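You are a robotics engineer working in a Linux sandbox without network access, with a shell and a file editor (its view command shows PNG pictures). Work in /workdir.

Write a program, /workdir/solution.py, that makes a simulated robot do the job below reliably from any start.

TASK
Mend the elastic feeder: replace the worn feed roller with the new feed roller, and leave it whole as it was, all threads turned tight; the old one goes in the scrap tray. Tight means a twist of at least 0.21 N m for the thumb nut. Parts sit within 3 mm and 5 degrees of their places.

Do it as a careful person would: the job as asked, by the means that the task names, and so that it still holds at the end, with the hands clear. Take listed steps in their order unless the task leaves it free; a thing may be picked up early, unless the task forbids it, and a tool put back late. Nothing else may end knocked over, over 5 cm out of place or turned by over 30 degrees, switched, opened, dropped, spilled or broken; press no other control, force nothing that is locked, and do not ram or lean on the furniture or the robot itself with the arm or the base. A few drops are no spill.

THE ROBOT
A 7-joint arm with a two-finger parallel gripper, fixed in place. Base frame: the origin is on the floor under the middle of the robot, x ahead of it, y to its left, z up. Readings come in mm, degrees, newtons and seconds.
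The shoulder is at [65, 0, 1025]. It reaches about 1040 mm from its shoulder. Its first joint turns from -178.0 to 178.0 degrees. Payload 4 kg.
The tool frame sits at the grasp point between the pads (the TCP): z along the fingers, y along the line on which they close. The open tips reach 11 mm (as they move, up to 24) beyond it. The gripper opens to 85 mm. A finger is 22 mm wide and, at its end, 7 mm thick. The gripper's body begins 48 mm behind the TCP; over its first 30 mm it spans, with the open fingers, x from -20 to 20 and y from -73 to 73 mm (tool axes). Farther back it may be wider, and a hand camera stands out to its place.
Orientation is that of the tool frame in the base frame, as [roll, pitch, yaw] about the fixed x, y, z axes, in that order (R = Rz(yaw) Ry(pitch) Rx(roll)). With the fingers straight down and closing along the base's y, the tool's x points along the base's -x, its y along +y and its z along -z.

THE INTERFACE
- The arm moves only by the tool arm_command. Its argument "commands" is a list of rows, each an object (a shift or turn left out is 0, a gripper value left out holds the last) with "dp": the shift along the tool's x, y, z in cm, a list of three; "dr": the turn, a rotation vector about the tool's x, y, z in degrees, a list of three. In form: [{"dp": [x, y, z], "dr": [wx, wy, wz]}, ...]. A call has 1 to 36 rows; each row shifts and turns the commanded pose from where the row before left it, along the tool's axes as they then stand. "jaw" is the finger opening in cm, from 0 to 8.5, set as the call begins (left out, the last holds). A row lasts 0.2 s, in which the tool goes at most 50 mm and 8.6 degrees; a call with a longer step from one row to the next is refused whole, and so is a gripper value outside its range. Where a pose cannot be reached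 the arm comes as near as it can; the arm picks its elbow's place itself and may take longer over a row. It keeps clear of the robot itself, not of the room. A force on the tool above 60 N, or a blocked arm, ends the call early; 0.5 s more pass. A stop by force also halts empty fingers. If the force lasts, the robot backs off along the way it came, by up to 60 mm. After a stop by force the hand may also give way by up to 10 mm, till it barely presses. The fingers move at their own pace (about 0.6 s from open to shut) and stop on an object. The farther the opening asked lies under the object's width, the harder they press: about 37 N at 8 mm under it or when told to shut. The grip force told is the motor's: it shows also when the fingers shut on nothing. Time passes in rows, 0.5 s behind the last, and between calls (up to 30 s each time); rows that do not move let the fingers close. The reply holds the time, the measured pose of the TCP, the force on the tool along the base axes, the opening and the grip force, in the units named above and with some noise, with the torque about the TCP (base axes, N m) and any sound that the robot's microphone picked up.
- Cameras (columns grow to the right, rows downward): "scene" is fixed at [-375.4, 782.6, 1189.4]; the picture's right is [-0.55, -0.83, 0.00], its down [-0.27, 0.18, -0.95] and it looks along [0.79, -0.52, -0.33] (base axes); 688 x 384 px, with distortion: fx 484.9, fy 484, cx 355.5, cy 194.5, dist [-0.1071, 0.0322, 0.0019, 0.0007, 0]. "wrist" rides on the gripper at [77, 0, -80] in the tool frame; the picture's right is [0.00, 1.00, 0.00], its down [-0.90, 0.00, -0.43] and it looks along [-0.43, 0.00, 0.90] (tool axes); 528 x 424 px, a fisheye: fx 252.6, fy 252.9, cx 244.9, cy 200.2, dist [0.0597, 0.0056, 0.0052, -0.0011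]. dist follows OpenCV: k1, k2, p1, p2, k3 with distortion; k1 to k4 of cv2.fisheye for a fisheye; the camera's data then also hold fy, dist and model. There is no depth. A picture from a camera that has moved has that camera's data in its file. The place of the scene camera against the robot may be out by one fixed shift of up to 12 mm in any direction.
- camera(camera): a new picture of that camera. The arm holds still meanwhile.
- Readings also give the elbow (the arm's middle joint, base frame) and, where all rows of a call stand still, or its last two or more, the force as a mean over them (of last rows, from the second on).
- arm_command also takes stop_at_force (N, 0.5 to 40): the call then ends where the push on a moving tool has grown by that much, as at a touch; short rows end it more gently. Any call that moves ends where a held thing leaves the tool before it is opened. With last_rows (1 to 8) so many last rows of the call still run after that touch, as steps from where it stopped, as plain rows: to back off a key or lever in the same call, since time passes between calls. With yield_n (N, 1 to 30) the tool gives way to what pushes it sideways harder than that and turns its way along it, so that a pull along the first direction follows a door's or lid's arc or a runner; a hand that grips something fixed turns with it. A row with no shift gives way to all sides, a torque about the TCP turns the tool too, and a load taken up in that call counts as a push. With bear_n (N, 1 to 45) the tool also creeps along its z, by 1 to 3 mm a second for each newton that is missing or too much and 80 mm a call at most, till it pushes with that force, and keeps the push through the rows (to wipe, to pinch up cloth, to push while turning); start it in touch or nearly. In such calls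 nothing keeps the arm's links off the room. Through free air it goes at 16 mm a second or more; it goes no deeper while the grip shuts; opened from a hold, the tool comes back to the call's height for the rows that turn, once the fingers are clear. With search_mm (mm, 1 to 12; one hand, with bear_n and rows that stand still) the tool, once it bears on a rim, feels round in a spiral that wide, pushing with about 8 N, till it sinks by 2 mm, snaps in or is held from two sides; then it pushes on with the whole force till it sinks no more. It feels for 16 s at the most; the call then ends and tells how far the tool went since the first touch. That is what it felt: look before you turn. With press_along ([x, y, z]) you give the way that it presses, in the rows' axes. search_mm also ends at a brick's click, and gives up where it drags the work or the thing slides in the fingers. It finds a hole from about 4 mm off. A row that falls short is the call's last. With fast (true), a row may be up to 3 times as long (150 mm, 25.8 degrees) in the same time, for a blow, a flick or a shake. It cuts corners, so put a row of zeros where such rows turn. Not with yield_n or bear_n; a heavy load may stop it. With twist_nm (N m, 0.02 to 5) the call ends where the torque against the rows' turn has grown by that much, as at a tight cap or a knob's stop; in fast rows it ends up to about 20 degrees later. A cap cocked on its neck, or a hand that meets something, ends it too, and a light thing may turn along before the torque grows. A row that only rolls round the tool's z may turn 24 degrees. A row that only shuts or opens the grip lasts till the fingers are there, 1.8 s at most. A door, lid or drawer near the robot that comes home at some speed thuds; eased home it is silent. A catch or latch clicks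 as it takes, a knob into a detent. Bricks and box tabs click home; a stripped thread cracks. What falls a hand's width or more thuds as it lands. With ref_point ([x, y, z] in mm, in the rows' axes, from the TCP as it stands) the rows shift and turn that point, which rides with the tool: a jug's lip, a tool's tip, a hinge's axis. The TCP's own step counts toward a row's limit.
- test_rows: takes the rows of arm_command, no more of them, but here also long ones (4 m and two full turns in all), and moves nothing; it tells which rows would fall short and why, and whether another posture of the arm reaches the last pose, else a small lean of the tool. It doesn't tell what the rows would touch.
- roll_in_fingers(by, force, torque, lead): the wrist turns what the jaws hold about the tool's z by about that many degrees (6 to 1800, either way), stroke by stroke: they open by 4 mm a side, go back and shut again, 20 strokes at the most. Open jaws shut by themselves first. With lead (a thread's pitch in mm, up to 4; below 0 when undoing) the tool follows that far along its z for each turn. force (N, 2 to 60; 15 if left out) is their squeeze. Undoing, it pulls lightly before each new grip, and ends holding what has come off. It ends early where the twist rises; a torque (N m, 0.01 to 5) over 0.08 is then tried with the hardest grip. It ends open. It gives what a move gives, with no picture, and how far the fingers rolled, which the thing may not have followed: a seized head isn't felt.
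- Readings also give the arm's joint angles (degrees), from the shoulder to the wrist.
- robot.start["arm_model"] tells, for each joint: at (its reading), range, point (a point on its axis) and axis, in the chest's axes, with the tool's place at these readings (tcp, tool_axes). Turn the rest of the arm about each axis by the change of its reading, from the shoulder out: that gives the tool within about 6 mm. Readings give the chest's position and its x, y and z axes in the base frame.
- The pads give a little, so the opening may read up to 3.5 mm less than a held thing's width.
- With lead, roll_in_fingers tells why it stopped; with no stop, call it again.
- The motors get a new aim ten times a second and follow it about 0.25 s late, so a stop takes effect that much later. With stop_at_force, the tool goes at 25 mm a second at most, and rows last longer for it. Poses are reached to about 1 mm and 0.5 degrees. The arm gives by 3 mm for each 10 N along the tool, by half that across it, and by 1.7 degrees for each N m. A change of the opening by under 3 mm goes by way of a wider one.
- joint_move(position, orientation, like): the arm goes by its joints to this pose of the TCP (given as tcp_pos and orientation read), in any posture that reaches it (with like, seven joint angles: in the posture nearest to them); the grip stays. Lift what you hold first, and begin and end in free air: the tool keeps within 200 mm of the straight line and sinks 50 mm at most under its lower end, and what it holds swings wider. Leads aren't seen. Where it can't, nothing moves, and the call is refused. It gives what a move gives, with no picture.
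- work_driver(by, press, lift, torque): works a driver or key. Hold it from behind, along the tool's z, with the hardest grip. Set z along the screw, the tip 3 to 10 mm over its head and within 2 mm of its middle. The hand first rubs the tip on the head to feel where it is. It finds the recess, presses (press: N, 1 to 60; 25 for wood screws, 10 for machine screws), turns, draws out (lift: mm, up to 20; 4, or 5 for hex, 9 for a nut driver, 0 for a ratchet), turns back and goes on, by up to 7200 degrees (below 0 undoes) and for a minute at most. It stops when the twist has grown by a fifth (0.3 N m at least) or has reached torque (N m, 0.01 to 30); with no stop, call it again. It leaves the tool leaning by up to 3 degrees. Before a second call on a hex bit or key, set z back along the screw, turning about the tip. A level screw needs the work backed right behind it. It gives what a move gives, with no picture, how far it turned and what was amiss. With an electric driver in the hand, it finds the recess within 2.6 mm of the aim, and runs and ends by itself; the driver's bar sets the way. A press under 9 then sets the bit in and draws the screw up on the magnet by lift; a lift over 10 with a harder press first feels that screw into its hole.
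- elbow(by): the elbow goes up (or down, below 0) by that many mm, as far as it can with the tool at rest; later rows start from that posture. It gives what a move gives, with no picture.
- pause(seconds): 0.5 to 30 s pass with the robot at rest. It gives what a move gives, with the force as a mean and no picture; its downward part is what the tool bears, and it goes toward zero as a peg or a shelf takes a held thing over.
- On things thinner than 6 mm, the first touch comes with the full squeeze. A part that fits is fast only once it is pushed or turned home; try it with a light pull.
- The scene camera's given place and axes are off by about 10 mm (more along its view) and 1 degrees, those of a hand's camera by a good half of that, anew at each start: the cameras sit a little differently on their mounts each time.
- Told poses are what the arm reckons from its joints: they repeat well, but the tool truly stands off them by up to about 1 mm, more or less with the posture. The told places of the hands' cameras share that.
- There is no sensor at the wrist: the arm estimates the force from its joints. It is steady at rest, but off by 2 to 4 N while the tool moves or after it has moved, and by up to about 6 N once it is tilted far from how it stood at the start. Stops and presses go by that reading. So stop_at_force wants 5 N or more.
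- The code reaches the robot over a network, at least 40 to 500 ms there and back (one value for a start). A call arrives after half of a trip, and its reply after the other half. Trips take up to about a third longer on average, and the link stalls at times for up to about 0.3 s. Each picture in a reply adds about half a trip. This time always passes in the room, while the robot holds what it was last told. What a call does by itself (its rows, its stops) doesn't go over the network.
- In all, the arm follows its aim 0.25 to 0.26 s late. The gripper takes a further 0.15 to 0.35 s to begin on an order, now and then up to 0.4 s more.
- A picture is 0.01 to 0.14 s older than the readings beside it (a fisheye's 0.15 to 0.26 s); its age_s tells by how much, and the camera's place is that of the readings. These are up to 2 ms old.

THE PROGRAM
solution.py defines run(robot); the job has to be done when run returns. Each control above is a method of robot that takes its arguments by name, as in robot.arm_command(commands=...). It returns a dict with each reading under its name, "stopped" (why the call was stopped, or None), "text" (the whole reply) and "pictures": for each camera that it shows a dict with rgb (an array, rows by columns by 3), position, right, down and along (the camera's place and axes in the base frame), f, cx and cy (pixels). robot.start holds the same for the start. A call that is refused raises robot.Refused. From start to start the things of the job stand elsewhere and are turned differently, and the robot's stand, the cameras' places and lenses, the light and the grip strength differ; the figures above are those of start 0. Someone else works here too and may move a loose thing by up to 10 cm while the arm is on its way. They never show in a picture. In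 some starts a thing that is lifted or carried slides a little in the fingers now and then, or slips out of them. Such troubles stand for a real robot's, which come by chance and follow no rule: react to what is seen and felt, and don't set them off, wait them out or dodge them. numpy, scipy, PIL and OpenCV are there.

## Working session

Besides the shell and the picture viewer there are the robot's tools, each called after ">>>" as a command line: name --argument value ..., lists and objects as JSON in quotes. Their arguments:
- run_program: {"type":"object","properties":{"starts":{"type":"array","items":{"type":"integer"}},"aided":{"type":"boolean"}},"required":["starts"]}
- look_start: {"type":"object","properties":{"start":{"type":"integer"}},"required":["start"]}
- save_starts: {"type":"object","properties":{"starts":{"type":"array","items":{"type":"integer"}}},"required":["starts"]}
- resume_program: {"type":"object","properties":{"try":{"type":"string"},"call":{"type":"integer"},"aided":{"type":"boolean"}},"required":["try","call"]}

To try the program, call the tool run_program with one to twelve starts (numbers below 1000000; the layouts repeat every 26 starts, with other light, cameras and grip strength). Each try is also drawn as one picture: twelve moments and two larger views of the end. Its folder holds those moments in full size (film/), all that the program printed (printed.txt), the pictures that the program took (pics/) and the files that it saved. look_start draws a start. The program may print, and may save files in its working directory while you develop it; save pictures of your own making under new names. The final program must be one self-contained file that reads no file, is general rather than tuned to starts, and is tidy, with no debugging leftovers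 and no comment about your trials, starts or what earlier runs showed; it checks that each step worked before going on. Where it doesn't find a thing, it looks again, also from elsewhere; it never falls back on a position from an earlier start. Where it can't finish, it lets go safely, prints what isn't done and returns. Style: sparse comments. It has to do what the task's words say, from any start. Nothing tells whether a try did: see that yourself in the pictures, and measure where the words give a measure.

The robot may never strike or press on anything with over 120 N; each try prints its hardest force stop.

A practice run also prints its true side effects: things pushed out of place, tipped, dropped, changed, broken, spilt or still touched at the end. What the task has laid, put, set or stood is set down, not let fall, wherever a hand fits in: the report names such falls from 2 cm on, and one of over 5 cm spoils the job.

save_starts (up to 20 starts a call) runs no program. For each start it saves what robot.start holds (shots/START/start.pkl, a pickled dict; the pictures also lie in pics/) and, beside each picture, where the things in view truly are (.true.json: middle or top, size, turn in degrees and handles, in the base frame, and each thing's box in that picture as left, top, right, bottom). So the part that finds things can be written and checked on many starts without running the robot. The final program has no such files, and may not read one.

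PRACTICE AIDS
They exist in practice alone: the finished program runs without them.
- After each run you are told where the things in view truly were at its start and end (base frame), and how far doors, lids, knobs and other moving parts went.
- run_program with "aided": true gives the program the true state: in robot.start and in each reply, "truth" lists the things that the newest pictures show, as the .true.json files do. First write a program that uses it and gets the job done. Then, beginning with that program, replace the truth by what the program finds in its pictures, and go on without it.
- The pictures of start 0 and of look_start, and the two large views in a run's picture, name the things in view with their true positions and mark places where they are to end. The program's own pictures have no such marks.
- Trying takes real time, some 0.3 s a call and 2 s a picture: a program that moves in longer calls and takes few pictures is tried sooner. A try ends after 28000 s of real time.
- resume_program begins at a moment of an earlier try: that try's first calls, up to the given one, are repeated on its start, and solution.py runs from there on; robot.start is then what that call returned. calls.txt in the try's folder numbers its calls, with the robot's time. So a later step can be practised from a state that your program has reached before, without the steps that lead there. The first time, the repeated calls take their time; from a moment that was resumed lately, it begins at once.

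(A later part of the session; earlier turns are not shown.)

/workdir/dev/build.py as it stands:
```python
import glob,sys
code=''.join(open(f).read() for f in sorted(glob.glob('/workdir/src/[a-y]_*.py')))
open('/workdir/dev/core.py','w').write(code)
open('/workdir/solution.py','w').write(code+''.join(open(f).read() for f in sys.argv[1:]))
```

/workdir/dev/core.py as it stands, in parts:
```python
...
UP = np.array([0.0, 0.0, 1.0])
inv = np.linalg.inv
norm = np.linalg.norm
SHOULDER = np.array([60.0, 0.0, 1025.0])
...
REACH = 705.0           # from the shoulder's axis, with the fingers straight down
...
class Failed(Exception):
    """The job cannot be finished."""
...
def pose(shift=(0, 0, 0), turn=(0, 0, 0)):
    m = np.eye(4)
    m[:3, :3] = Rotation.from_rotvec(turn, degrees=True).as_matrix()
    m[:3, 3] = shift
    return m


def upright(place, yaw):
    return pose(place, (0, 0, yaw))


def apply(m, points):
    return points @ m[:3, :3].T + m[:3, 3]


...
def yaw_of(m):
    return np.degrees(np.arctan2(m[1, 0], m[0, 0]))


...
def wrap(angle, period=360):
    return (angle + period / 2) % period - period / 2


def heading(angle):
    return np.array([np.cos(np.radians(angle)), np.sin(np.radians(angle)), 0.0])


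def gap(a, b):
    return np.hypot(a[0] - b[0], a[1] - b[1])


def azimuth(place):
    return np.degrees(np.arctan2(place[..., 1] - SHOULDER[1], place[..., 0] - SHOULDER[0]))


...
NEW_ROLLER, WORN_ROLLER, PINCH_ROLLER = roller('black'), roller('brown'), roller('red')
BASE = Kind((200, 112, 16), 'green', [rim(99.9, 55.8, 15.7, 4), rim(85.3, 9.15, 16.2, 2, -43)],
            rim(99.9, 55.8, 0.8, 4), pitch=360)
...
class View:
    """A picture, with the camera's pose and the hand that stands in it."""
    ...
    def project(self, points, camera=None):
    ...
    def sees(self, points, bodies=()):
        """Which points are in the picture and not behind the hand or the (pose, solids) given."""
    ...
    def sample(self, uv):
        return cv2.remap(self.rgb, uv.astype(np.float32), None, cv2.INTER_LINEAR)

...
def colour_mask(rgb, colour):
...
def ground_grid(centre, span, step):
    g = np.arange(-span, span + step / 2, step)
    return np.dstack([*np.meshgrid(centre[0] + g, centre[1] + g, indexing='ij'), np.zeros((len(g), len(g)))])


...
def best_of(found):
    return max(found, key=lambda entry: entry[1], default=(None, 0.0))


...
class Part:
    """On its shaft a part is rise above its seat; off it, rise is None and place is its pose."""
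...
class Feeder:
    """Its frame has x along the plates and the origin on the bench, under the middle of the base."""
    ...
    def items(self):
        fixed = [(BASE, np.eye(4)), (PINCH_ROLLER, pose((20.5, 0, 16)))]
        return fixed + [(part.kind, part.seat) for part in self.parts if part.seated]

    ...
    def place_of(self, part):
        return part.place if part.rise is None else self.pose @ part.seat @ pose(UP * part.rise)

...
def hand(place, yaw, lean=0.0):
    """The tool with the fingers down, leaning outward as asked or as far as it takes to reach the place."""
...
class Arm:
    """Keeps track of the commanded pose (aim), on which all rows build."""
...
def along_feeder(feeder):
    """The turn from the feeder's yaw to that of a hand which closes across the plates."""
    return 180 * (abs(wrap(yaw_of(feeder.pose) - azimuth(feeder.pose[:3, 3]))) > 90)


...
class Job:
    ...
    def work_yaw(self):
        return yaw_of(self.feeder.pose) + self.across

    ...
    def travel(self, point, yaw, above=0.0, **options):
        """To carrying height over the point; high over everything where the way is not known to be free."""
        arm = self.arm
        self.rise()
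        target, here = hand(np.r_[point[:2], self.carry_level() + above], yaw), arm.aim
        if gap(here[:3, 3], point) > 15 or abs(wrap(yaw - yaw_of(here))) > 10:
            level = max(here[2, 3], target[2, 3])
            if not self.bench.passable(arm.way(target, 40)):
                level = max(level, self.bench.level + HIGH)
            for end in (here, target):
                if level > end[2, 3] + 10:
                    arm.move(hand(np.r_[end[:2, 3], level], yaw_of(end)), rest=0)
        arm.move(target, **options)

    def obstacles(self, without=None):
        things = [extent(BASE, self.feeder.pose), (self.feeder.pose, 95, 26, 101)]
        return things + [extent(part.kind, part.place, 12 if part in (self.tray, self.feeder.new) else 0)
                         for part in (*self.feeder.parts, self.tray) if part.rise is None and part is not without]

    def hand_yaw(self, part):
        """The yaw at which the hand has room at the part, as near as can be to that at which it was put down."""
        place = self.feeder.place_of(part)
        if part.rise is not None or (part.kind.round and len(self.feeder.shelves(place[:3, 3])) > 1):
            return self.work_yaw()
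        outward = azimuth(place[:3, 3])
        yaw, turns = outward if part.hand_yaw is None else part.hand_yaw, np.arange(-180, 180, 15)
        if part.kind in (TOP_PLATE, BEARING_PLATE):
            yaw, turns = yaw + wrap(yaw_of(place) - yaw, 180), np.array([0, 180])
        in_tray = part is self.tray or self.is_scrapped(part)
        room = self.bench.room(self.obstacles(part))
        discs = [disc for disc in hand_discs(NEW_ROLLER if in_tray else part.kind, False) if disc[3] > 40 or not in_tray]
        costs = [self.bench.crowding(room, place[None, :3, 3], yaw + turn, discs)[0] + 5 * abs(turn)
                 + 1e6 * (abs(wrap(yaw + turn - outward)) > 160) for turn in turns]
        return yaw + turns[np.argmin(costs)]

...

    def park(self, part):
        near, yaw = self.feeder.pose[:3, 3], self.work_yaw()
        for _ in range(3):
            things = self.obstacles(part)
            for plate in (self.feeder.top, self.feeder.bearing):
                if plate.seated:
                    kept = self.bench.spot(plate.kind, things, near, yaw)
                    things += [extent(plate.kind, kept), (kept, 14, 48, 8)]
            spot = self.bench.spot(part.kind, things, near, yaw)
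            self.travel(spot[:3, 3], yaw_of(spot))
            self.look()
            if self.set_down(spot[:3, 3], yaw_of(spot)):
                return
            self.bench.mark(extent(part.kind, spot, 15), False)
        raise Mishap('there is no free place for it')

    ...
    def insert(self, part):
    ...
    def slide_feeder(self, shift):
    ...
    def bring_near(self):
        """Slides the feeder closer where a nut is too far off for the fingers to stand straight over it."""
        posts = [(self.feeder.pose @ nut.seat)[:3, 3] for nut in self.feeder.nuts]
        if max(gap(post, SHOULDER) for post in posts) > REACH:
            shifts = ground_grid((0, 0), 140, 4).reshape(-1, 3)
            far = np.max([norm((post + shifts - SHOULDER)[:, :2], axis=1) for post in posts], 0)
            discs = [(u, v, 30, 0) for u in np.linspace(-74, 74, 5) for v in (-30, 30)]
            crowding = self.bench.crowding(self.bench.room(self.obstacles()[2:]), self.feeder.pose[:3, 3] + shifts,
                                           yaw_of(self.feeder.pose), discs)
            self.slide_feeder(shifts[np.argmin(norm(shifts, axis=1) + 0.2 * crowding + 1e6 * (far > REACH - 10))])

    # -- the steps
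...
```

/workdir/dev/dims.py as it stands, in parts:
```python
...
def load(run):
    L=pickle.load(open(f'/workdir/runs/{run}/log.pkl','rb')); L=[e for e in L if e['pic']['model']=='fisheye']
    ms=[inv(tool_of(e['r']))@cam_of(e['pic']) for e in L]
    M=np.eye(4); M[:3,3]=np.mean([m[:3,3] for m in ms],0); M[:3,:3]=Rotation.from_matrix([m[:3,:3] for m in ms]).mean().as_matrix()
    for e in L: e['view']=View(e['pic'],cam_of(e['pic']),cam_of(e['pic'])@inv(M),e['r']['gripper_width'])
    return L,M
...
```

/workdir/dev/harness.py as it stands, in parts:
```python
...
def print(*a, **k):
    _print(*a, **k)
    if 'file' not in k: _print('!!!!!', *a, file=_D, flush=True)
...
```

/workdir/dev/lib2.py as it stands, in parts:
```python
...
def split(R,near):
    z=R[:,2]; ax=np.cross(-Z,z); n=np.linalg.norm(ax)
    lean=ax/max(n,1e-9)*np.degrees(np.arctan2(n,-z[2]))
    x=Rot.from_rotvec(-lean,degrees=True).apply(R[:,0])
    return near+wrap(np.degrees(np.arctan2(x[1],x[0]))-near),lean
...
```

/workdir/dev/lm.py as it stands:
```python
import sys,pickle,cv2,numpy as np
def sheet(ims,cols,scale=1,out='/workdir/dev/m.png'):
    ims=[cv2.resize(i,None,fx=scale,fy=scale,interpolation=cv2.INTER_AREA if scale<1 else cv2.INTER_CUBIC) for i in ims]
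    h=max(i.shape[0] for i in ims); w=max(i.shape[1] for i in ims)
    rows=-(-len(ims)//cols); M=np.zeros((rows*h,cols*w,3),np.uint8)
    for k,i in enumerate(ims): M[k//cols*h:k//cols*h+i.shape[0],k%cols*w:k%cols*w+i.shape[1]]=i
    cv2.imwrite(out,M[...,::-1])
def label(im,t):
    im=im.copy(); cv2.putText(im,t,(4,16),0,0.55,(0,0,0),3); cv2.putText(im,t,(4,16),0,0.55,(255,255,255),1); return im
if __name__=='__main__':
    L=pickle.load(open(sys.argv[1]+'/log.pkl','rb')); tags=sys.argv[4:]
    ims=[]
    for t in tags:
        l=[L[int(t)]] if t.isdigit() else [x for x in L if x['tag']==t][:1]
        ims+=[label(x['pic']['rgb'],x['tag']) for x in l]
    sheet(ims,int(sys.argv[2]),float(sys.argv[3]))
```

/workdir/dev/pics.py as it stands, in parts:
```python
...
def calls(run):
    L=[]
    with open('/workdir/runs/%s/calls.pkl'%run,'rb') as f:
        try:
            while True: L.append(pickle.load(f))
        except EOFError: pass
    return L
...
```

>>> run_program --starts '[66,67,68,70,72,73,74,75,76]' --aided true

```text
start 66: the program ran to its end; ended at 63 s after 27 calls; force stops 0; side effects: none; picture: runs/016_start66/film.png
truly, at the start (base frame, mm): elastic feeder base middle [678.0, -82.0, 754.0], turned -80.0 degrees; feed roller middle [428.0, -271.0, 719.0], turned -102.0 degrees; pinch roller middle [681.0, -102.0, 735.0], turned -80.0 degrees; bearing plate middle [678.0, -82.0, 758.0], turned -80.0 degrees; gear middle [674.0, -62.0, 768.0], turned -80.0 degrees; gear middle [681.0, -102.0, 768.0], turned -73.0 degrees; top plate middle [678.0, -82.0, 781.0], turned -80.0 degrees; hand wheel middle [674.0, -62.0, 794.0], turned -80.0 degrees; thumb nut middle [665.0, -5.0, 792.0], turned -80.0 degrees; thumb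 nut middle [691.0, -159.0, 792.0], turned -80.0 degrees; worn feed roller middle [674.0, -62.0, 735.0], turned -80.0 degrees; scrap top [315.0, -328.0, 708.0], turned 153.0 degrees; iron plug middle [820.0, 85.0, 725.0], turned 45.0 degrees; scrap tray middle [315.0, -328.0, 720.0], turned 153.0 degrees
truly, at the end (base frame, mm): elastic feeder base middle [678.0, -82.0, 754.0], turned -80.0 degrees; feed roller middle [428.0, -271.0, 719.0], turned -102.0 degrees; pinch roller middle [681.0, -102.0, 735.0], turned -80.0 degrees; bearing plate middle [678.0, -82.0, 758.0], turned -80.0 degrees; gear middle [674.0, -62.0, 768.0], turned -80.0 degrees; gear middle [681.0, -102.0, 768.0], turned -73.0 degrees; top plate middle [678.0, -82.0, 781.0], turned -80.0 degrees; hand wheel middle [674.0, -62.0, 794.0], turned -80.0 degrees; thumb nut middle [665.0, -5.0, 792.0], turned -80.0 degrees; thumb nut middle [691.0, -159.0, 792.0], turned -80.0 degrees; worn feed roller middle [674.0, -62.0, 735.0], turned -80.0 degrees; scrap top [315.0, -328.0, 708.0], turned 153.0 degrees; iron plug middle [820.0, 85.0, 725.0], turned 45.0 degrees; poly mailer middle [868.0, -331.0, 734.0], its own corners [[810.0, -565.0, 733.0], [1106.0, -296.0, 735.0], [926.0, -97.0, 733.0], [631.0, -366.0, 733.0]], 100% lying open; banded mailer bundle middle [870.0, -332.0, 718.0], turned 41.0 degrees
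The feeder is mended.

start 67: the program ran to its end; ended at 61 s after 26 calls; force stops 0; side effects: none; picture: runs/016_start67/film.png
truly, at the start (base frame, mm): elastic feeder base middle [490.0, 331.0, 754.0], turned -92.0 degrees; feed roller middle [437.0, 148.0, 719.0], turned -106.0 degrees; pinch roller middle [489.0, 310.0, 735.0], turned -92.0 degrees; bearing plate middle [490.0, 331.0, 758.0], turned -92.0 degrees; top plate middle [490.0, 331.0, 781.0], turned -92.0 degrees; hand wheel middle [490.0, 351.0, 794.0], turned -92.0 degrees; thumb nut middle [493.0, 409.0, 792.0], turned -92.0 degrees; thumb nut middle [486.0, 253.0, 792.0], turned -92.0 degrees; worn feed roller middle [490.0, 351.0, 735.0], turned -92.0 degrees; scrap top [510.0, 40.0, 708.0], turned -90.0 degrees; scrap tray middle [510.0, 40.0, 720.0], turned -90.0 degrees; leaflet middle [487.0, -274.0, 837.0], turned -83.0 degrees
truly, at the end (base frame, mm): elastic feeder base middle [490.0, 331.0, 754.0], turned -92.0 degrees; feed roller middle [437.0, 148.0, 719.0], turned -106.0 degrees; pinch roller middle [489.0, 310.0, 735.0], turned -92.0 degrees; bearing plate middle [490.0, 331.0, 758.0], turned -92.0 degrees; top plate middle [490.0, 331.0, 781.0], turned -92.0 degrees; hand wheel middle [490.0, 351.0, 794.0], turned -92.0 degrees; thumb nut middle [493.0, 409.0, 792.0], turned -92.0 degrees; thumb nut middle [486.0, 253.0, 792.0], turned -92.0 degrees; worn feed roller middle [490.0, 351.0, 735.0], turned -92.0 degrees; scrap top [510.0, 40.0, 708.0], turned -90.0 degrees; scrap tray middle [510.0, 40.0, 720.0], turned -90.0 degrees; poly mailer middle [798.0, 480.0, 734.0], its own corners [[922.0, 274.0, 733.0], [940.0, 673.0, 735.0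], [673.0, 687.0, 733.0], [655.0, 287.0, 733.0]], 100% lying open; banded mailer bundle middle [800.0, 480.0, 718.0], turned 86.0 degrees
The feeder is mended.

start 68: the program ran to its end; ended at 60 s after 26 calls; force stops 0; side effects: none; picture: runs/016_start68/film.png
truly, at the start (base frame, mm): elastic feeder base middle [658.0, -227.0, 754.0], turned -165.0 degrees; feed roller middle [554.0, -390.0, 719.0], turned -110.0 degrees; pinch roller middle [638.0, -232.0, 735.0], turned -165.0 degrees; bearing plate middle [658.0, -227.0, 758.0], turned -165.0 degrees; gear middle [678.0, -222.0, 768.0], turned -165.0 degrees; gear middle [638.0, -232.0, 768.0], turned -157.0 degrees; top plate middle [658.0, -227.0, 781.0], turned -165.0 degrees; hand wheel middle [678.0, -222.0, 794.0], turned -165.0 degrees; thumb nut middle [733.0, -206.0, 792.0], turned -165.0 degrees; thumb nut middle [583.0, -248.0, 792.0], turned -165.0 degrees; worn feed roller middle [678.0, -222.0, 735.0], turned -165.0 degrees; scrap top [398.0, -247.0, 708.0], turned -52.0 degrees
truly, at the end (base frame, mm): elastic feeder base middle [658.0, -227.0, 754.0], turned -165.0 degrees; feed roller middle [554.0, -390.0, 719.0], turned -110.0 degrees; pinch roller middle [638.0, -232.0, 735.0], turned -165.0 degrees; bearing plate middle [658.0, -227.0, 758.0], turned -165.0 degrees; gear middle [678.0, -222.0, 768.0], turned -165.0 degrees; gear middle [638.0, -232.0, 768.0], turned -157.0 degrees; top plate middle [658.0, -227.0, 781.0], turned -165.0 degrees; hand wheel middle [678.0, -222.0, 794.0], turned -165.0 degrees; thumb nut middle [733.0, -206.0, 792.0], turned -165.0 degrees; thumb nut middle [583.0, -248.0, 792.0], turned -165.0 degrees; worn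 feed roller middle [678.0, -222.0, 735.0], turned -165.0 degrees; scrap top [398.0, -247.0, 708.0], turned -52.0 degrees; scrap tray middle [398.0, -247.0, 720.0], turned -52.0 degrees; poly mailer middle [939.0, -331.0, 734.0], its own corners [[881.0, -565.0, 733.0], [1176.0, -296.0, 735.0], [997.0, -97.0, 733.0], [702.0, -366.0, 733.0]], 100% lying open; banded mailer bundle middle [940.0, -333.0, 718.0], turned 41.0 degrees
The feeder is mended.

start 70: the program ran to its end; ended at 68 s after 26 calls; force stops 0; side effects: none; picture: runs/016_start70/film.png
truly, at the start (base frame, mm): elastic feeder base middle [358.0, -588.0, 754.0], turned -157.0 degrees; feed roller middle [49.0, -482.0, 719.0], turned 43.0 degrees; pinch roller middle [339.0, -596.0, 735.0], turned -157.0 degrees; bearing plate middle [358.0, -588.0, 758.0], turned -157.0 degrees; top plate middle [358.0, -588.0, 781.0], turned -157.0 degrees; hand wheel middle [376.0, -580.0, 794.0], turned -157.0 degrees; thumb nut middle [429.0, -557.0, 792.0], turned -157.0 degrees; thumb nut middle [286.0, -618.0, 792.0], turned -157.0 degrees; worn feed roller middle [376.0, -580.0, 735.0], turned -157.0 degrees; scrap top [91.0, -602.0, 708.0], turned -10.0 degrees
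truly, at the end (base frame, mm): elastic feeder base middle [358.0, -588.0, 754.0], turned -157.0 degrees; feed roller middle [49.0, -482.0, 719.0], turned 43.0 degrees; pinch roller middle [339.0, -596.0, 735.0], turned -157.0 degrees; bearing plate middle [358.0, -588.0, 758.0], turned -157.0 degrees; top plate middle [358.0, -588.0, 781.0], turned -157.0 degrees; hand wheel middle [376.0, -580.0, 794.0], turned -157.0 degrees; thumb nut middle [429.0, -557.0, 792.0], turned -157.0 degrees; thumb nut middle [286.0, -618.0, 792.0], turned -157.0 degrees; worn feed roller middle [376.0, -580.0, 735.0], turned -157.0 degrees; scrap top [91.0, -602.0, 708.0], turned -10.0 degrees; scrap tray middle [91.0, -602.0, 720.0], turned -10.0 degrees; poly mailer middle [380.0, -898.0, 734.0], its own corners [[173.0, -1022.0, 733.0], [573.0, -1041.0, 735.0], [587.0, -774.0, 733.0], [187.0, -755.0, 733.0]], 100% lying open; iron plug middle [640.0, -570.0, 725.0], turned 0.0 degrees; banded mailer bundle middle [380.0, -900.0, 718.0], turned -4.0 degrees
The feeder is mended.

start 72: the program ran to its end; ended at 71 s after 26 calls; force stops 0; side effects: none; picture: runs/016_start72/film.png
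truly, at the start (base frame, mm): elastic feeder base middle [629.0, -57.0, 754.0], turned -120.0 degrees; feed roller middle [431.0, -111.0, 719.0], turned -90.0 degrees; pinch roller middle [619.0, -75.0, 735.0], turned -120.0 degrees; bearing plate middle [629.0, -57.0, 758.0], turned -120.0 degrees; top plate middle [629.0, -57.0, 781.0], turned -120.0 degrees; hand wheel middle [640.0, -39.0, 794.0], turned -120.0 degrees; thumb nut middle [668.0, 10.0, 792.0], turned -120.0 degrees; thumb nut middle [590.0, -125.0, 792.0], turned -120.0 degrees; worn feed roller middle [640.0, -39.0, 735.0], turned -120.0 degrees; scrap top [424.0, -297.0, 708.0], turned -135.0 degrees
truly, at the end (base frame, mm): elastic feeder base middle [629.0, -57.0, 754.0], turned -120.0 degrees; feed roller middle [431.0, -111.0, 719.0], turned -90.0 degrees; pinch roller middle [619.0, -75.0, 735.0], turned -120.0 degrees; bearing plate middle [629.0, -57.0, 758.0], turned -120.0 degrees; top plate middle [629.0, -57.0, 781.0], turned -120.0 degrees; hand wheel middle [640.0, -39.0, 794.0], turned -120.0 degrees; thumb nut middle [668.0, 10.0, 792.0], turned -120.0 degrees; thumb nut middle [590.0, -125.0, 792.0], turned -120.0 degrees; scrap top [424.0, -297.0, 708.0], turned -135.0 degrees; scrap tray middle [424.0, -297.0, 720.0], turned -135.0 degrees; poly mailer middle [939.0, -190.0, 734.0], its own corners [[881.0, -424.0, 733.0], [1176.0, -154.0, 735.0], [997.0, 44.0, 733.0], [702.0, -225.0, 733.0]], 100% lying open; banded mailer bundle middle [940.0, -191.0, 718.0], turned 41.0 degrees
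The feeder is mended.

start 73: the program ran to its end; ended at 70 s after 27 calls; force stops 0; side effects: none; picture: runs/016_start73/film.png
truly, at the start (base frame, mm): elastic feeder base middle [672.0, -56.0, 754.0], turned -111.0 degrees; feed roller middle [494.0, -135.0, 719.0], turned 114.0 degrees; pinch roller middle [664.0, -76.0, 735.0], turned -111.0 degrees; bearing plate middle [672.0, -56.0, 758.0], turned -111.0 degrees; gear middle [679.0, -37.0, 768.0], turned -111.0 degrees; gear middle [664.0, -76.0, 768.0], turned -103.0 degrees; top plate middle [672.0, -56.0, 781.0], turned -111.0 degrees; hand wheel middle [679.0, -37.0, 794.0], turned -111.0 degrees; thumb nut middle [699.0, 17.0, 792.0], turned -111.0 degrees; thumb nut middle [644.0, -129.0, 792.0], turned -111.0 degrees; worn feed roller middle [679.0, -37.0, 735.0], turned -111.0 degrees; scrap top [424.0, -297.0, 708.0], turned -135.0 degrees
truly, at the end (base frame, mm): elastic feeder base middle [672.0, -56.0, 754.0], turned -111.0 degrees; feed roller middle [494.0, -135.0, 719.0], turned 114.0 degrees; pinch roller middle [664.0, -76.0, 735.0], turned -111.0 degrees; bearing plate middle [672.0, -56.0, 758.0], turned -111.0 degrees; gear middle [679.0, -37.0, 768.0], turned -111.0 degrees; gear middle [664.0, -76.0, 768.0], turned -103.0 degrees; top plate middle [672.0, -56.0, 781.0], turned -111.0 degrees; hand wheel middle [679.0, -37.0, 794.0], turned -111.0 degrees; thumb nut middle [699.0, 17.0, 792.0], turned -111.0 degrees; thumb nut middle [644.0, -129.0, 792.0], turned -111.0 degrees; worn feed roller middle [679.0, -37.0, 735.0], turned -111.0 degrees; scrap top [424.0, -297.0, 708.0], turned -135.0 degrees; poly mailer middle [939.0, -189.0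, 734.0], its own corners [[881.0, -423.0, 733.0], [1176.0, -154.0, 735.0], [997.0, 44.0, 733.0], [702.0, -225.0, 733.0]], 100% lying open; banded mailer bundle middle [940.0, -191.0, 718.0], turned 41.0 degrees; scrap tray middle [424.0, -297.0, 720.0], turned -135.0 degrees
The feeder is mended.

start 74: the program ran to its end; ended at 59 s after 26 calls; force stops 0; side effects: none; picture: runs/016_start74/film.png
truly, at the start (base frame, mm): elastic feeder base middle [177.0, -660.0, 754.0], turned -178.0 degrees; feed roller middle [-11.0, -426.0, 719.0], turned -131.0 degrees; pinch roller middle [156.0, -661.0, 735.0], turned -178.0 degrees; bearing plate middle [177.0, -660.0, 758.0], turned -178.0 degrees; gear middle [197.0, -660.0, 768.0], turned -178.0 degrees; gear middle [156.0, -661.0, 768.0], turned -171.0 degrees; top plate middle [177.0, -660.0, 781.0], turned -178.0 degrees; hand wheel middle [197.0, -660.0, 794.0], turned -178.0 degrees; thumb nut middle [255.0, -658.0, 792.0], turned -178.0 degrees; thumb nut middle [99.0, -663.0, 792.0], turned -178.0 degrees; worn feed roller middle [197.0, -660.0, 735.0], turned -178.0 degrees; scrap top [-9.0, -582.0, 708.0], turned -93.0 degrees; leaflet middle [-359.0, -600.0, 837.0], turned 178.0 degrees; scrap tray middle [-9.0, -582.0, 720.0], turned -93.0 degrees
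truly, at the end (base frame, mm): elastic feeder base middle [177.0, -660.0, 754.0], turned -178.0 degrees; feed roller middle [-11.0, -426.0, 719.0], turned -131.0 degrees; pinch roller middle [156.0, -661.0, 735.0], turned -178.0 degrees; bearing plate middle [177.0, -660.0, 758.0], turned -178.0 degrees; gear middle [197.0, -660.0, 768.0], turned -178.0 degrees; gear middle [156.0, -661.0, 768.0], turned -171.0 degrees; top plate middle [177.0, -660.0, 781.0], turned -178.0 degrees; hand wheel middle [197.0, -660.0, 794.0], turned -178.0 degrees; thumb nut middle [255.0, -658.0, 792.0], turned -178.0 degrees; thumb nut middle [99.0, -663.0, 792.0], turned -178.0 degrees; worn feed roller middle [197.0, -660.0, 735.0], turned -178.0 degrees; scrap top [-9.0, -582.0, 708.0], turned -93.0 degrees; scrap tray middle [-9.0, -582.0, 720.0], turned -93.0 degrees; poly mailer middle [280.0, -898.0, 734.0], its own corners [[73.0, -1022.0, 733.0], [473.0, -1041.0, 735.0], [487.0, -774.0, 733.0], [87.0, -755.0, 733.0]], 100% lying open; banded mailer bundle middle [280.0, -900.0, 718.0], turned -4.0 degrees
The feeder is mended.

start 75: the program ran to its end; ended at 65 s after 26 calls; force stops 0; side effects: none; picture: runs/016_start75/film.png
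truly, at the start (base frame, mm): elastic feeder base middle [657.0, 1.0, 754.0], turned -98.0 degrees; feed roller middle [454.0, -198.0, 719.0], turned -129.0 degrees; pinch roller middle [654.0, -19.0, 735.0], turned -98.0 degrees; bearing plate middle [657.0, 1.0, 758.0], turned -98.0 degrees; gear middle [659.0, 21.0, 768.0], turned -98.0 degrees; gear middle [654.0, -19.0, 768.0], turned -91.0 degrees; top plate middle [657.0, 1.0, 781.0], turned -98.0 degrees; hand wheel middle [659.0, 21.0, 794.0], turned -98.0 degrees; thumb nut middle [668.0, 78.0, 792.0], turned -98.0 degrees; thumb nut middle [645.0, -76.0, 792.0], turned -98.0 degrees; worn feed roller middle [659.0, 21.0, 735.0], turned -98.0 degrees; scrap top [353.0, -368.0, 708.0], turned -135.0 degrees
truly, at the end (base frame, mm): elastic feeder base middle [657.0, 1.0, 754.0], turned -98.0 degrees; feed roller middle [454.0, -198.0, 719.0], turned -129.0 degrees; pinch roller middle [654.0, -19.0, 735.0], turned -98.0 degrees; bearing plate middle [657.0, 1.0, 758.0], turned -98.0 degrees; gear middle [659.0, 21.0, 768.0], turned -98.0 degrees; gear middle [654.0, -19.0, 768.0], turned -91.0 degrees; top plate middle [657.0, 1.0, 781.0], turned -98.0 degrees; hand wheel middle [659.0, 21.0, 794.0], turned -98.0 degrees; thumb nut middle [668.0, 78.0, 792.0], turned -98.0 degrees; thumb nut middle [645.0, -76.0, 792.0], turned -98.0 degrees; worn feed roller middle [659.0, 21.0, 735.0], turned -98.0 degrees; scrap top [353.0, -368.0, 708.0], turned -135.0 degrees; iron plug middle [820.0, 155.0, 725.0], turned 45.0 degrees; poly mailer middle [868.0, -260.0, 734.0], its own corners [[810.0, -494.0, 733.0], [1105.0, -225.0, 735.0], [926.0, -26.0, 733.0], [631.0, -296.0, 733.0]], 100% lying open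; banded mailer bundle middle [870.0, -262.0, 718.0], turned 41.0 degrees
The feeder is mended.

start 76: the program ran to its end; ended at 60 s after 26 calls; force stops 0; side effects: none; picture: runs/016_start76/film.png
truly, at the start (base frame, mm): elastic feeder base middle [661.0, -145.0, 754.0], turned -172.0 degrees; feed roller middle [460.0, -182.0, 719.0], turned -105.0 degrees; pinch roller middle [640.0, -148.0, 735.0], turned -172.0 degrees; bearing plate middle [661.0, -145.0, 758.0], turned -172.0 degrees; gear middle [681.0, -142.0, 768.0], turned -172.0 degrees; gear middle [640.0, -148.0, 768.0], turned -164.0 degrees; top plate middle [661.0, -145.0, 781.0], turned -172.0 degrees; hand wheel middle [681.0, -142.0, 794.0], turned -172.0 degrees; thumb nut middle [738.0, -134.0, 792.0], turned -172.0 degrees; thumb nut middle [583.0, -156.0, 792.0], turned -172.0 degrees; worn feed roller middle [681.0, -142.0, 735.0], turned -172.0 degrees; scrap top [438.0, -342.0, 708.0], turned -63.0 degrees; leaflet middle [186.0, -539.0, 837.0], turned -130.0 degrees; scrap tray middle [438.0, -342.0, 720.0], turned -63.0 degrees
truly, at the end (base frame, mm): elastic feeder base middle [661.0, -145.0, 754.0], turned -172.0 degrees; feed roller middle [460.0, -182.0, 719.0], turned -105.0 degrees; pinch roller middle [640.0, -148.0, 735.0], turned -172.0 degrees; bearing plate middle [661.0, -145.0, 758.0], turned -172.0 degrees; gear middle [681.0, -142.0, 768.0], turned -172.0 degrees; gear middle [640.0, -148.0, 768.0], turned -164.0 degrees; top plate middle [661.0, -145.0, 781.0], turned -172.0 degrees; hand wheel middle [681.0, -142.0, 794.0], turned -172.0 degrees; thumb nut middle [738.0, -134.0, 792.0], turned -172.0 degrees; thumb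 nut middle [583.0, -156.0, 792.0], turned -172.0 degrees; worn feed roller middle [681.0, -142.0, 735.0], turned -172.0 degrees; scrap top [438.0, -342.0, 708.0], turned -63.0 degrees; scrap tray middle [438.0, -342.0, 720.0], turned -63.0 degrees; poly mailer middle [904.0, -296.0, 734.0], its own corners [[845.0, -530.0, 733.0], [1141.0, -261.0, 735.0], [962.0, -62.0, 733.0], [666.0, -331.0, 733.0]], 100% lying open; banded mailer bundle middle [905.0, -297.0, 718.0], turned 41.0 degrees; iron plug middle [856.0, 120.0, 725.0], turned 45.0 degrees
The feeder is mended.
```

```bash
cd /workdir; grep -h -E "fit_mount|seek" runs/01[56]_*/dbg.txt | awk '{k=($2=="seek")?$3:$2; for(i=1;i<=NF;i++) if($i ~ /^q[0-9]/) q[k]=q[k]" "substr($i,2)} END{for(k in q) print k,q[k]}'
cat > dev/mkprep.py <<'E'
import sys,glob,pickle,os,numpy as np
sys.path.insert(0,'/workdir/dev')
import core as C
out={}
for d in sorted(glob.glob('/workdir/runs/01[456]_start*')):
    n=int(d.split('start')[1]); L=[]
    with open(d+'/calls.pkl','rb') as f:
        try:
            for i in range(32): L.append(pickle.load(f))
        except EOFError: pass
    level,g0,free,outline,fp,newp,trayp=pickle.load(open(d+'/bench.pkl','rb'))
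    cams=[e for e in L if e['name']=='camera']
    last=[e for e in cams if 'calibrate' in e['who']][-1]
    mount=C.pose(-C.UP*(fp[2,3]-last['state']['feeder'][2,3]))@last['state']['mount']
    views=[(e['reply']['pictures']['wrist'],e['state']['tool'],e['state']['width']) for e in cams if 'survey' in e['who'] or 'close_views' in e['who']]
    out[n%26]=dict(n=n,views=views,mount=mount,feeder=fp,new=newp,tray=trayp,scene=L[0]['reply']['pictures']['scene'])
pickle.dump(out,open('/workdir/dev/prep.pkl','wb')); print(sorted(out),[len(v['views']) for v in out.values()])
E
python dev/mkprep.py
cat > dev/ortho.py <<'E'
import sys,pickle,cv2,numpy as np
sys.path.insert(0,'/workdir/dev')
import core as C
from lm import sheet,label
P=pickle.load(open('/workdir/dev/prep.pkl','rb'))
def views(k):
    d=P[k]; return [C.View(p,t@d['mount'],t,w) for p,t,w in d['views']]
def ortho(k,S=2.0,span=450):
    d=P[k]; c=d['feeder'][:3,3]*0.4+d['tray'][:3,3]*0.6
    g=C.ground_grid(c,span,S)+C.UP*d['feeder'][2,3]; acc=np.zeros(g.shape); w=np.zeros(g.shape[:2])
    for v in views(k)[:3]:
        s=v.sees(g); dist=C.norm(g[...,:2]-v.camera[:2,3],axis=2); ww=s/(dist+50)**4
        acc+=v.sample(v.project(g))*ww[...,None]; w+=ww
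    return (acc/np.maximum(w,1e-20)[...,None]).clip(0,255).astype(np.uint8),g[0,0]
if __name__=='__main__':
    sheet([label(np.ascontiguousarray(ortho(int(k))[0][::-1,::-1]),k) for k in sys.argv[1:]],3)
E
python dev/ortho.py 25 12 3 19 8 22
```

```text
scrap  1.22 1.16 1.96 1.06 1.30 1.00 1.17 1.44 2.03 1.82 1.49 1.39 2.22 1.28 1.19 1.47 1.22 1.33
new  0.43 1.59 0.69 0.77 0.74 0.69 1.36 1.47 1.73 1.05 2.40 1.60 0.66 2.07 0.87 0.78 1.29 0.87
fit_mount  0.66 0.66 0.58 0.57 0.60 0.60 0.65 0.65 0.57 0.57 0.59 0.59 0.68 0.68 0.61 0.61 0.63 0.63 0.65 0.65 0.66 0.66 0.64 0.64 0.67 0.68 0.61 0.61 0.62 0.62 0.60 0.61 0.68 0.67 0.53 0.53
[0, 1, 2, 3, 4, 5, 6, 7, 8, 9, 10, 11, 12, 13, 14, 15, 16, 17, 18, 19, 20, 21, 22, 23, 24, 25] [8, 8, 8, 8, 8, 8, 8, 8, 8, 8, 8, 8, 8, 8, 8, 8, 8, 8, 8, 8, 8, 8, 8, 8, 8, 8]
```

View /workdir/dev/m.png

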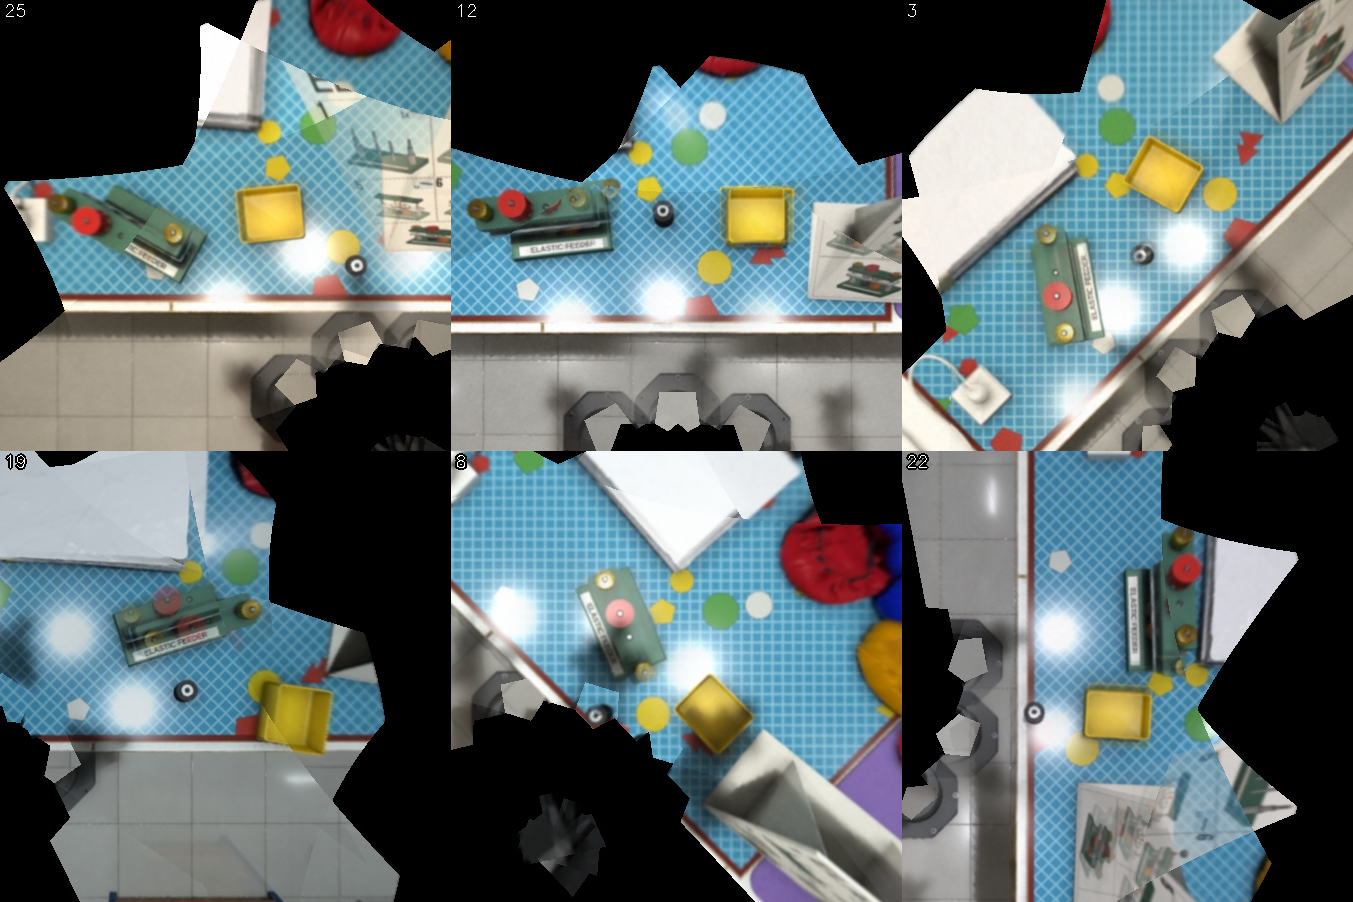

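```bash
cd /workdir; cp -r src dev/src_014; cat > src/d_bench.py <<'E'


# ---------------------------------------------------------------- room on the bench
# Room is reckoned in discs about the tool: (x, y, radius, height over the bench).

def hand_discs(width):
    discs = [(0, 0, 50, 80), (40, 0, 24, 45), (80, 0, 32, 80)]
    for s in (-1, 1):
        discs += [(0, s * (width / 2 + 10), 13, 0), (0, s * (width / 2 + 20), 16, 25), (0, s * 56, 24, 45)]
    return discs


def part_discs(kind, height=0):
    if kind.round:
        return [(0, 0, kind.width / 2, height)]
    r = kind.width / 4
    return [(x, y, r + 2, height) for x in np.linspace(r - kind.length / 2, kind.length / 2 - r, 8) for y in (-r, r)]


def extent(kind, place, extra=0.0):
    return place, kind.length / 2 + extra, kind.width / 2 + extra, kind.height


def depth_in(cells):
    """How deep each cell lies in the region, in cells; below zero outside it."""
    return ndimage.distance_transform_edt(cells) - ndimage.distance_transform_edt(~cells) + 0.5 - cells


def hull(cells):
    points = np.argwhere(cells)[:, ::-1].astype(np.int32)
    return cv2.fillConvexPoly(np.zeros(cells.shape, np.uint8), cv2.convexHull(points), 1) > 0


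class Bench:
    """The space over the bench counts as free where a camera has seen the mat through it."""
    STEP, SPAN = 5.0, 800.0

    def __init__(self, centre, views):
        self.level = centre[2]
        self.grid = ground_grid(centre, self.SPAN, self.STEP) + UP * self.level
        self.radius = norm((self.grid - SHOULDER)[..., :2], axis=2)
        self.free = {height: np.zeros(self.radius.shape, bool) for height in (0, 25, 45, 80, 115)}
        for view in views:
            mat = colour_mask(cv2.GaussianBlur(view.rgb, (0, 0), 1.3), 'mat').astype(np.uint8)
            mat, below = cv2.morphologyEx(mat, cv2.MORPH_OPEN, np.ones((3, 3))), False
            for height, free in self.free.items():
                points = self.grid + UP * height
                clear = cv2.remap(mat, view.project(points).astype(np.float32), None, cv2.INTER_NEAREST) > 0
                clear[clear] = view.sees(points[clear])
                free |= clear | below
                below = free
        labels, _ = ndimage.label(ndimage.binary_opening(self.free[0]))
        mat = hull(labels == np.bincount(labels[labels > 0], minlength=2)[1:].argmax() + 1)
        self.inside = depth_in(mat) * self.STEP
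        # Small patches with nothing above them are prints on the mat.
        bulky = depth_in(depth_in(~self.free[0]) * self.STEP > 42) * self.STEP > -62
        self.printed = ~self.free[0] & ~bulky
        aisle = hull(mat | (self.radius < 150)) & (self.inside < 10)
        for height, free in self.free.items():
            if height < 80:
                free |= self.printed & self.free[80]
            free[:] = free | aisle if height else free & mat

    def read(self, chart, points):
        cells = (points - self.grid[0, 0])[..., :2].reshape(-1, 2) / self.STEP
        return ndimage.map_coordinates(chart, cells.T, order=1, mode='nearest').reshape(points.shape[:-1])

    def holds(self, point):
        return self.read(self.inside, point) > -25

    def under(self, place, length, width):
        local = apply(inv(place), self.grid)
        return (np.abs(local[..., 0]) < length) & (np.abs(local[..., 1]) < width)

    def mark(self, thing, free):
        place, length, width, top = thing
        cells = self.under(place, length, width)
        self.printed[cells] = False
        for height, layer in self.free.items():
            if free or height < top:
                layer[cells & ((self.inside > 0) | (height > 0))] = free

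    def room(self, things):
        """For each height the distance to the nearest obstacle, these things included."""
        taken = [(self.under(place, length, width), top) for place, length, width, top in things]
        return {height: depth_in(free & ~np.any([cells for cells, top in taken if top > height], 0)) * self.STEP
                for height, free in self.free.items()}

    def margins(self, room, points, yaw, discs):
        return np.array([self.read(room[height], points + heading(yaw) * x + heading(yaw + 90) * y) - radius
                         for x, y, radius, height in discs])

    def crowding(self, room, points, yaw, discs):
        """A cost, like a detour in mm, for discs that come close to obstacles."""
        margins = self.margins(room, points, yaw, discs) - [[8 * (disc[3] >= 80)] for disc in discs]
        return np.maximum(16 - margins.min(0), 0) ** 2 + 300 * np.maximum(4 - margins, 0).sum(0)

    def spot(self, kind, things, near, yaw, discs=()):
        """A free place for a part and the hand round it, near the point given and turned about as given."""
        room = self.room(things)
        cells = (room[0] > 10) & (self.radius > 300) & (self.radius < REACH - 8)
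        points = self.grid[cells]
        if not len(points):
            raise Failed('there is no room on the bench')
        way = self.read(room[115], np.linspace(near, points, 8)).min(0)
        cost = norm(points - near, axis=1) + 200 * (way < 115) + 2 * np.maximum(80 - self.inside[cells], 0)
        if kind.round:
            cost += 150 * (depth_in(self.printed)[cells] * self.STEP > -kind.width / 2)
        discs, options = [*hand_discs(kind.width), *part_discs(kind), *part_discs(kind, 115), *discs], []
        for turn in range(-180, 180, 15):
            total = (cost + 0.3 * abs(turn) + self.crowding(room, points, yaw + turn, discs)
                     + 1e5 * (np.abs(wrap(yaw + turn - azimuth(points))) > 140))
            options.append((upright(points[total.argmin()], yaw + turn), -total.min()))
        return best_of(options)[0]

    def passable(self, way, discs):
        room = self.room([])
        discs = [(0, 0, 50, 115), (0, -56, 24, 115), (0, 56, 24, 115), (80, 0, 32, 115), *discs]
        return all(self.margins(room, tool[None, :3, 3], yaw_of(tool), discs).min() > 0 for tool in way)
E
python - <<'E'
p='/workdir/src/g_job.py'; s=open(p).read()
s=s.replace("if not self.bench.passable(arm.way(target, 40)):","if not self.bench.passable(arm.way(target, 40), part_discs(self.held.kind, 115) if self.held else []):")
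s=s.replace("[disc for disc in hand_discs(NEW_ROLLER if in_tray else part.kind, False) if disc[3] > 40 or not in_tray]","[disc for disc in hand_discs(part.kind.width) if disc[3] > 40 or not in_tray]")
s=s.replace("+ 5 * abs(turn)","+ 2 * abs(turn)")
s=s.replace("""            discs = [(u, v, 30, 0) for u in np.linspace(-74, 74, 5) for v in (-30, 30)]
            crowding = self.bench.crowding(self.bench.room(self.obstacles()[2:]), self.feeder.pose[:3, 3] + shifts,
                                           yaw_of(self.feeder.pose), discs)
            self.slide_feeder(shifts[np.argmin(norm(shifts, axis=1) + 0.2 * crowding + 1e6 * (far > REACH - 10))])
""","""            crowding = self.bench.crowding(self.bench.room(self.obstacles()[2:]), self.feeder.pose[:3, 3] + shifts,
                                           yaw_of(self.feeder.pose), part_discs(BASE))
            self.slide_feeder(shifts[np.argmin(norm(shifts, axis=1) + 0.1 * crowding + 1e6 * (far > REACH - 8))])
""")
s=s.replace("""    def park(self, part):
        near, yaw = self.feeder.pose[:3, 3], self.work_yaw()
        for _ in range(3):
            things = self.obstacles(part)
            for plate in (self.feeder.top, self.feeder.bearing):
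                if plate.seated:
                    kept = self.bench.spot(plate.kind, things, near, yaw)
                    things += [extent(plate.kind, kept), (kept, 14, 48, 8)]
            spot = self.bench.spot(part.kind, things, near, yaw)
""","""    def parking_spot(self, part, discs=()):
        near, yaw, things = self.feeder.pose[:3, 3], self.work_yaw(), self.obstacles(part)
        for plate in (self.feeder.top, self.feeder.bearing):
            if plate.seated and part.kind.round:
                kept = self.bench.spot(plate.kind, things, near, yaw)
                things += [extent(plate.kind, kept), (kept, 14, 48, 8)]
        return self.bench.spot(part.kind, things, near, yaw, discs)

    def park(self, part):
        for _ in range(3):
            spot = self.parking_spot(part)
""")
open(p,'w').write(s)
E
python dev/build.py
cat > dev/t_plan.py <<'E'
import sys,pickle,cv2,numpy as np,time
sys.path.insert(0,'/workdir/dev')
import core as C
from lm import sheet,label
from ortho import P,views,ortho
def job_of(k):
    d=P[k]; j=C.Job.__new__(C.Job); j.feeder=C.Feeder(); j.tray=C.Part('scrap tray',C.TRAY,rise=None); j.held=None
    f=j.feeder; f.pose=d['feeder']; f.new.place=d['new']; j.tray.place=d['tray']; j.across=C.along_feeder(f)
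    j.bench=C.Bench(f.pose[:3,3],views(k))
    for kind,pl in ((C.BASE,f.pose),(C.TRAY,d['tray']),(C.NEW_ROLLER,d['new'])): j.bench.mark(C.extent(kind,pl,10),True)
    def slide(s): f.pose=C.pose(s)@f.pose
    j.slide_feeder=slide; j.bring_near(); return j
def draw(k,j,extra=()):
    im,g0=ortho(k); f=j.feeder; b=j.bench
    Pt=lambda p:(int((p[1]-g0[1])/2),int((p[0]-g0[0])/2))
    g=C.ground_grid(g0+450,450,2); 
    for h,col in((0,(0,0,0)),(115,(255,0,255))):
        m=(b.read(b.free[h].astype(float),g)>0.5).astype(np.uint8)
        cv2.drawContours(im,cv2.findContours(m,cv2.RETR_LIST,cv2.CHAIN_APPROX_NONE)[0],-1,col,1)
    cv2.circle(im,Pt(C.SHOULDER),352,(255,255,0),1)
    def box(m,kind,col):
        if kind.round: cv2.circle(im,Pt(m[:3,3]),int(kind.width/4),col,2)
        else: cv2.polylines(im,[np.array([Pt(C.apply(m,np.array([a*kind.length/2,c*kind.width/2,0]))) for a,c in((1,1),(1,-1),(-1,-1),(-1,1))])],True,col,2)
    box(f.pose,C.BASE,(0,255,0))
    for p in f.stack:
        if p.place is not None: box(p.place,p.kind,(200,0,0))
    for m in extra: cv2.line(im,Pt(C.apply(m,np.array([-250,0,0]))),Pt(C.apply(m,np.array([180,0,0]))),(0,0,255),2); box(m,C.WHEEL,(0,0,255))
    return label(np.ascontiguousarray(im[::-1,::-1]),str(k))
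if __name__=='__main__':
    ims=[]; show=list(map(int,sys.argv[1:]))
    for k in (show or range(26)):
        t=time.time(); j=job_of(k); f=j.feeder; out=[]; b=j.bench
        def ok(a,ya,c,yc,kind):
            arm=C.Arm.__new__(C.Arm); arm.aim=C.hand(np.r_[a[:2],850],ya); arm.wrist=C.wrap(ya-C.azimuth(a))
            return b.passable(arm.way(C.hand(np.r_[c[:2],850],yc),40),C.part_discs(kind,115))
        for p in f.stack:
            seat=f.place_of(p); p.rise=None; p.place=seat; s=j.parking_spot(p); room=b.room(j.obstacles(p)); p.place=s
            m=b.margins(room,s[None,:3,3],C.yaw_of(s),C.hand_discs(p.kind.width)+C.part_discs(p.kind)).min()
            out.append('%3.0f/%2.0f%s'%(C.gap(s[:3,3],f.pose[:3,3]),m,' ' if ok(seat[:3,3],j.work_yaw(),s[:3,3],C.yaw_of(s),p.kind) else '^'))
        for p in (j.tray,f.new):
            y=j.hand_yaw(p); room=b.room(j.obstacles(p))
            m=b.margins(room,p.place[None,:3,3],y,[d for d in C.hand_discs(40) if d[3]>40 or p is f.new]).min()
            out.append('%4.0f/%2.0f%s'%(C.wrap(y-C.azimuth(p.place[:3,3])),m,' ' if ok(f.pose[:3,3],j.work_yaw(),p.place[:3,3],y,C.NEW_ROLLER) else '^'))
        print('%2d'%k,*out,'slide %.0f'%C.gap(f.pose[:3,3],P[k]['feeder'][:3,3]),'%.0fs'%(time.time()-t))
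        if show: ims.append(draw(k,j))
    if show: sheet(ims,3)
E
python dev/t_plan.py
```

```text
 0  90/ 6  126/ 6^ 243/14  178/ 8  115/ 4  262/ 5  143/15     0/50    30/18  slide 38 5s
 1 106/12  154/18  172/15  298/11  298/15   96/ 8  348/16     0/46    75/ 2  slide 28 3s
 2 123/16  177/15  117/12  112/ 6  150/11  164/14  346/15     0/61    45/-8  slide 0 5s
 3 125/15  139/11  170/17  130/15  201/14  213/ 5  152/ 5     0/36   -90/12  slide 0 4s
 4 178/16   99/12  233/13  160/17  160/ 7  201/17  163/11    90/16   -30/13  slide 0 4s
 5 152/15  169/22  166/14  148/16  199/14  202/14  117/ 9    30/18    30/-0  slide 0 5s
 6 285/18  205/20  237/15  122/15  287/13  161/ 6  199/11     0/32   -15/17^ slide 0 6s
 7 170/23  148/ 9  182/13  125/17  287/ 9  414/12  187/11     0/ 7     0/18  slide 0 3s
 8 171/24  197/15  223/15  126/14  233/16  233/15  161/16     0/17    30/-20^ slide 0 5s
 9 174/16  210/49  224/16  125/15  235/32  157/10  134/14     0/28   -15/ 9  slide 0 5s
10 105/15  121/18   92/ 6  219/14  361/14  424/15  284/13    30/10    15/10  slide 0 4s
11 110/ 8  294/15  337/15  155/ 6  155/ 6  390/16  121/14     0/62   -30/13  slide 0 5s
12 115/14  272/16  268/15  171/13  195/ 8  248/ 7  172/13     0/10   -30/13  slide 0 3s
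13 166/17   94/ 6  260/27  161/12  215/10  117/ 7  227/ 6^   45/12^   75/-8^ slide 0 4s
14 221/37  328/18  354/14^ 120/13  176/ 7  162/10  244/15   -90/ 9^   45/13  slide 0 4s
15 100/20  169/24  171/14  170/15  185/14  298/17  174/16     0/19   -60/18  slide 0 5s
16 170/12  167/16  242/17  124/16  293/17  154/ 4  234/17     0/43     0/19  slide 0 3s
17 171/24  103/ 8  166/11  163/15  231/16  185/15  175/14    45/ 9   -30/12  slide 0 5s
18 172/20  171/16  160/10  131/13  244/ 8  141/13  385/ 5     0/45   -30/-9  slide 0 3s
19 138/15  188/12  263/15  177/15  273/16  300/17  181/14    15/-1^    0/27  slide 0 4s
20 107/14  107/13  178/17  191/16  213/45  123/14  170/10     0/ 8   -30/-18^ slide 0 4s
21 114/14  140/16  181/12  182/17  230/ 6  161/ 9  179/ 6    45/11^   60/-7  slide 0 4s
22 255/26  193/17  244/26  120/15  185/13  261/12  179/14    15/21   150/-29  slide 0 4s
23 102/17  237/19  352/16  145/13  367/14  186/ 7  233/14     0/ 8     0/14  slide 0 5s
24 200/36  136/11  165/11  120/13  206/15  304/13  172/16     0/23     0/15  slide 0 4s
25 124/16  135/12  184/15  281/13  294/11  242/ 6  419/13     0/40   -15/ 5  slide 85 3s
```

```bash
cd /workdir; python dev/t_plan.py 25 22 20 8 13 19 >/dev/null
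```

```text
(no output)
```

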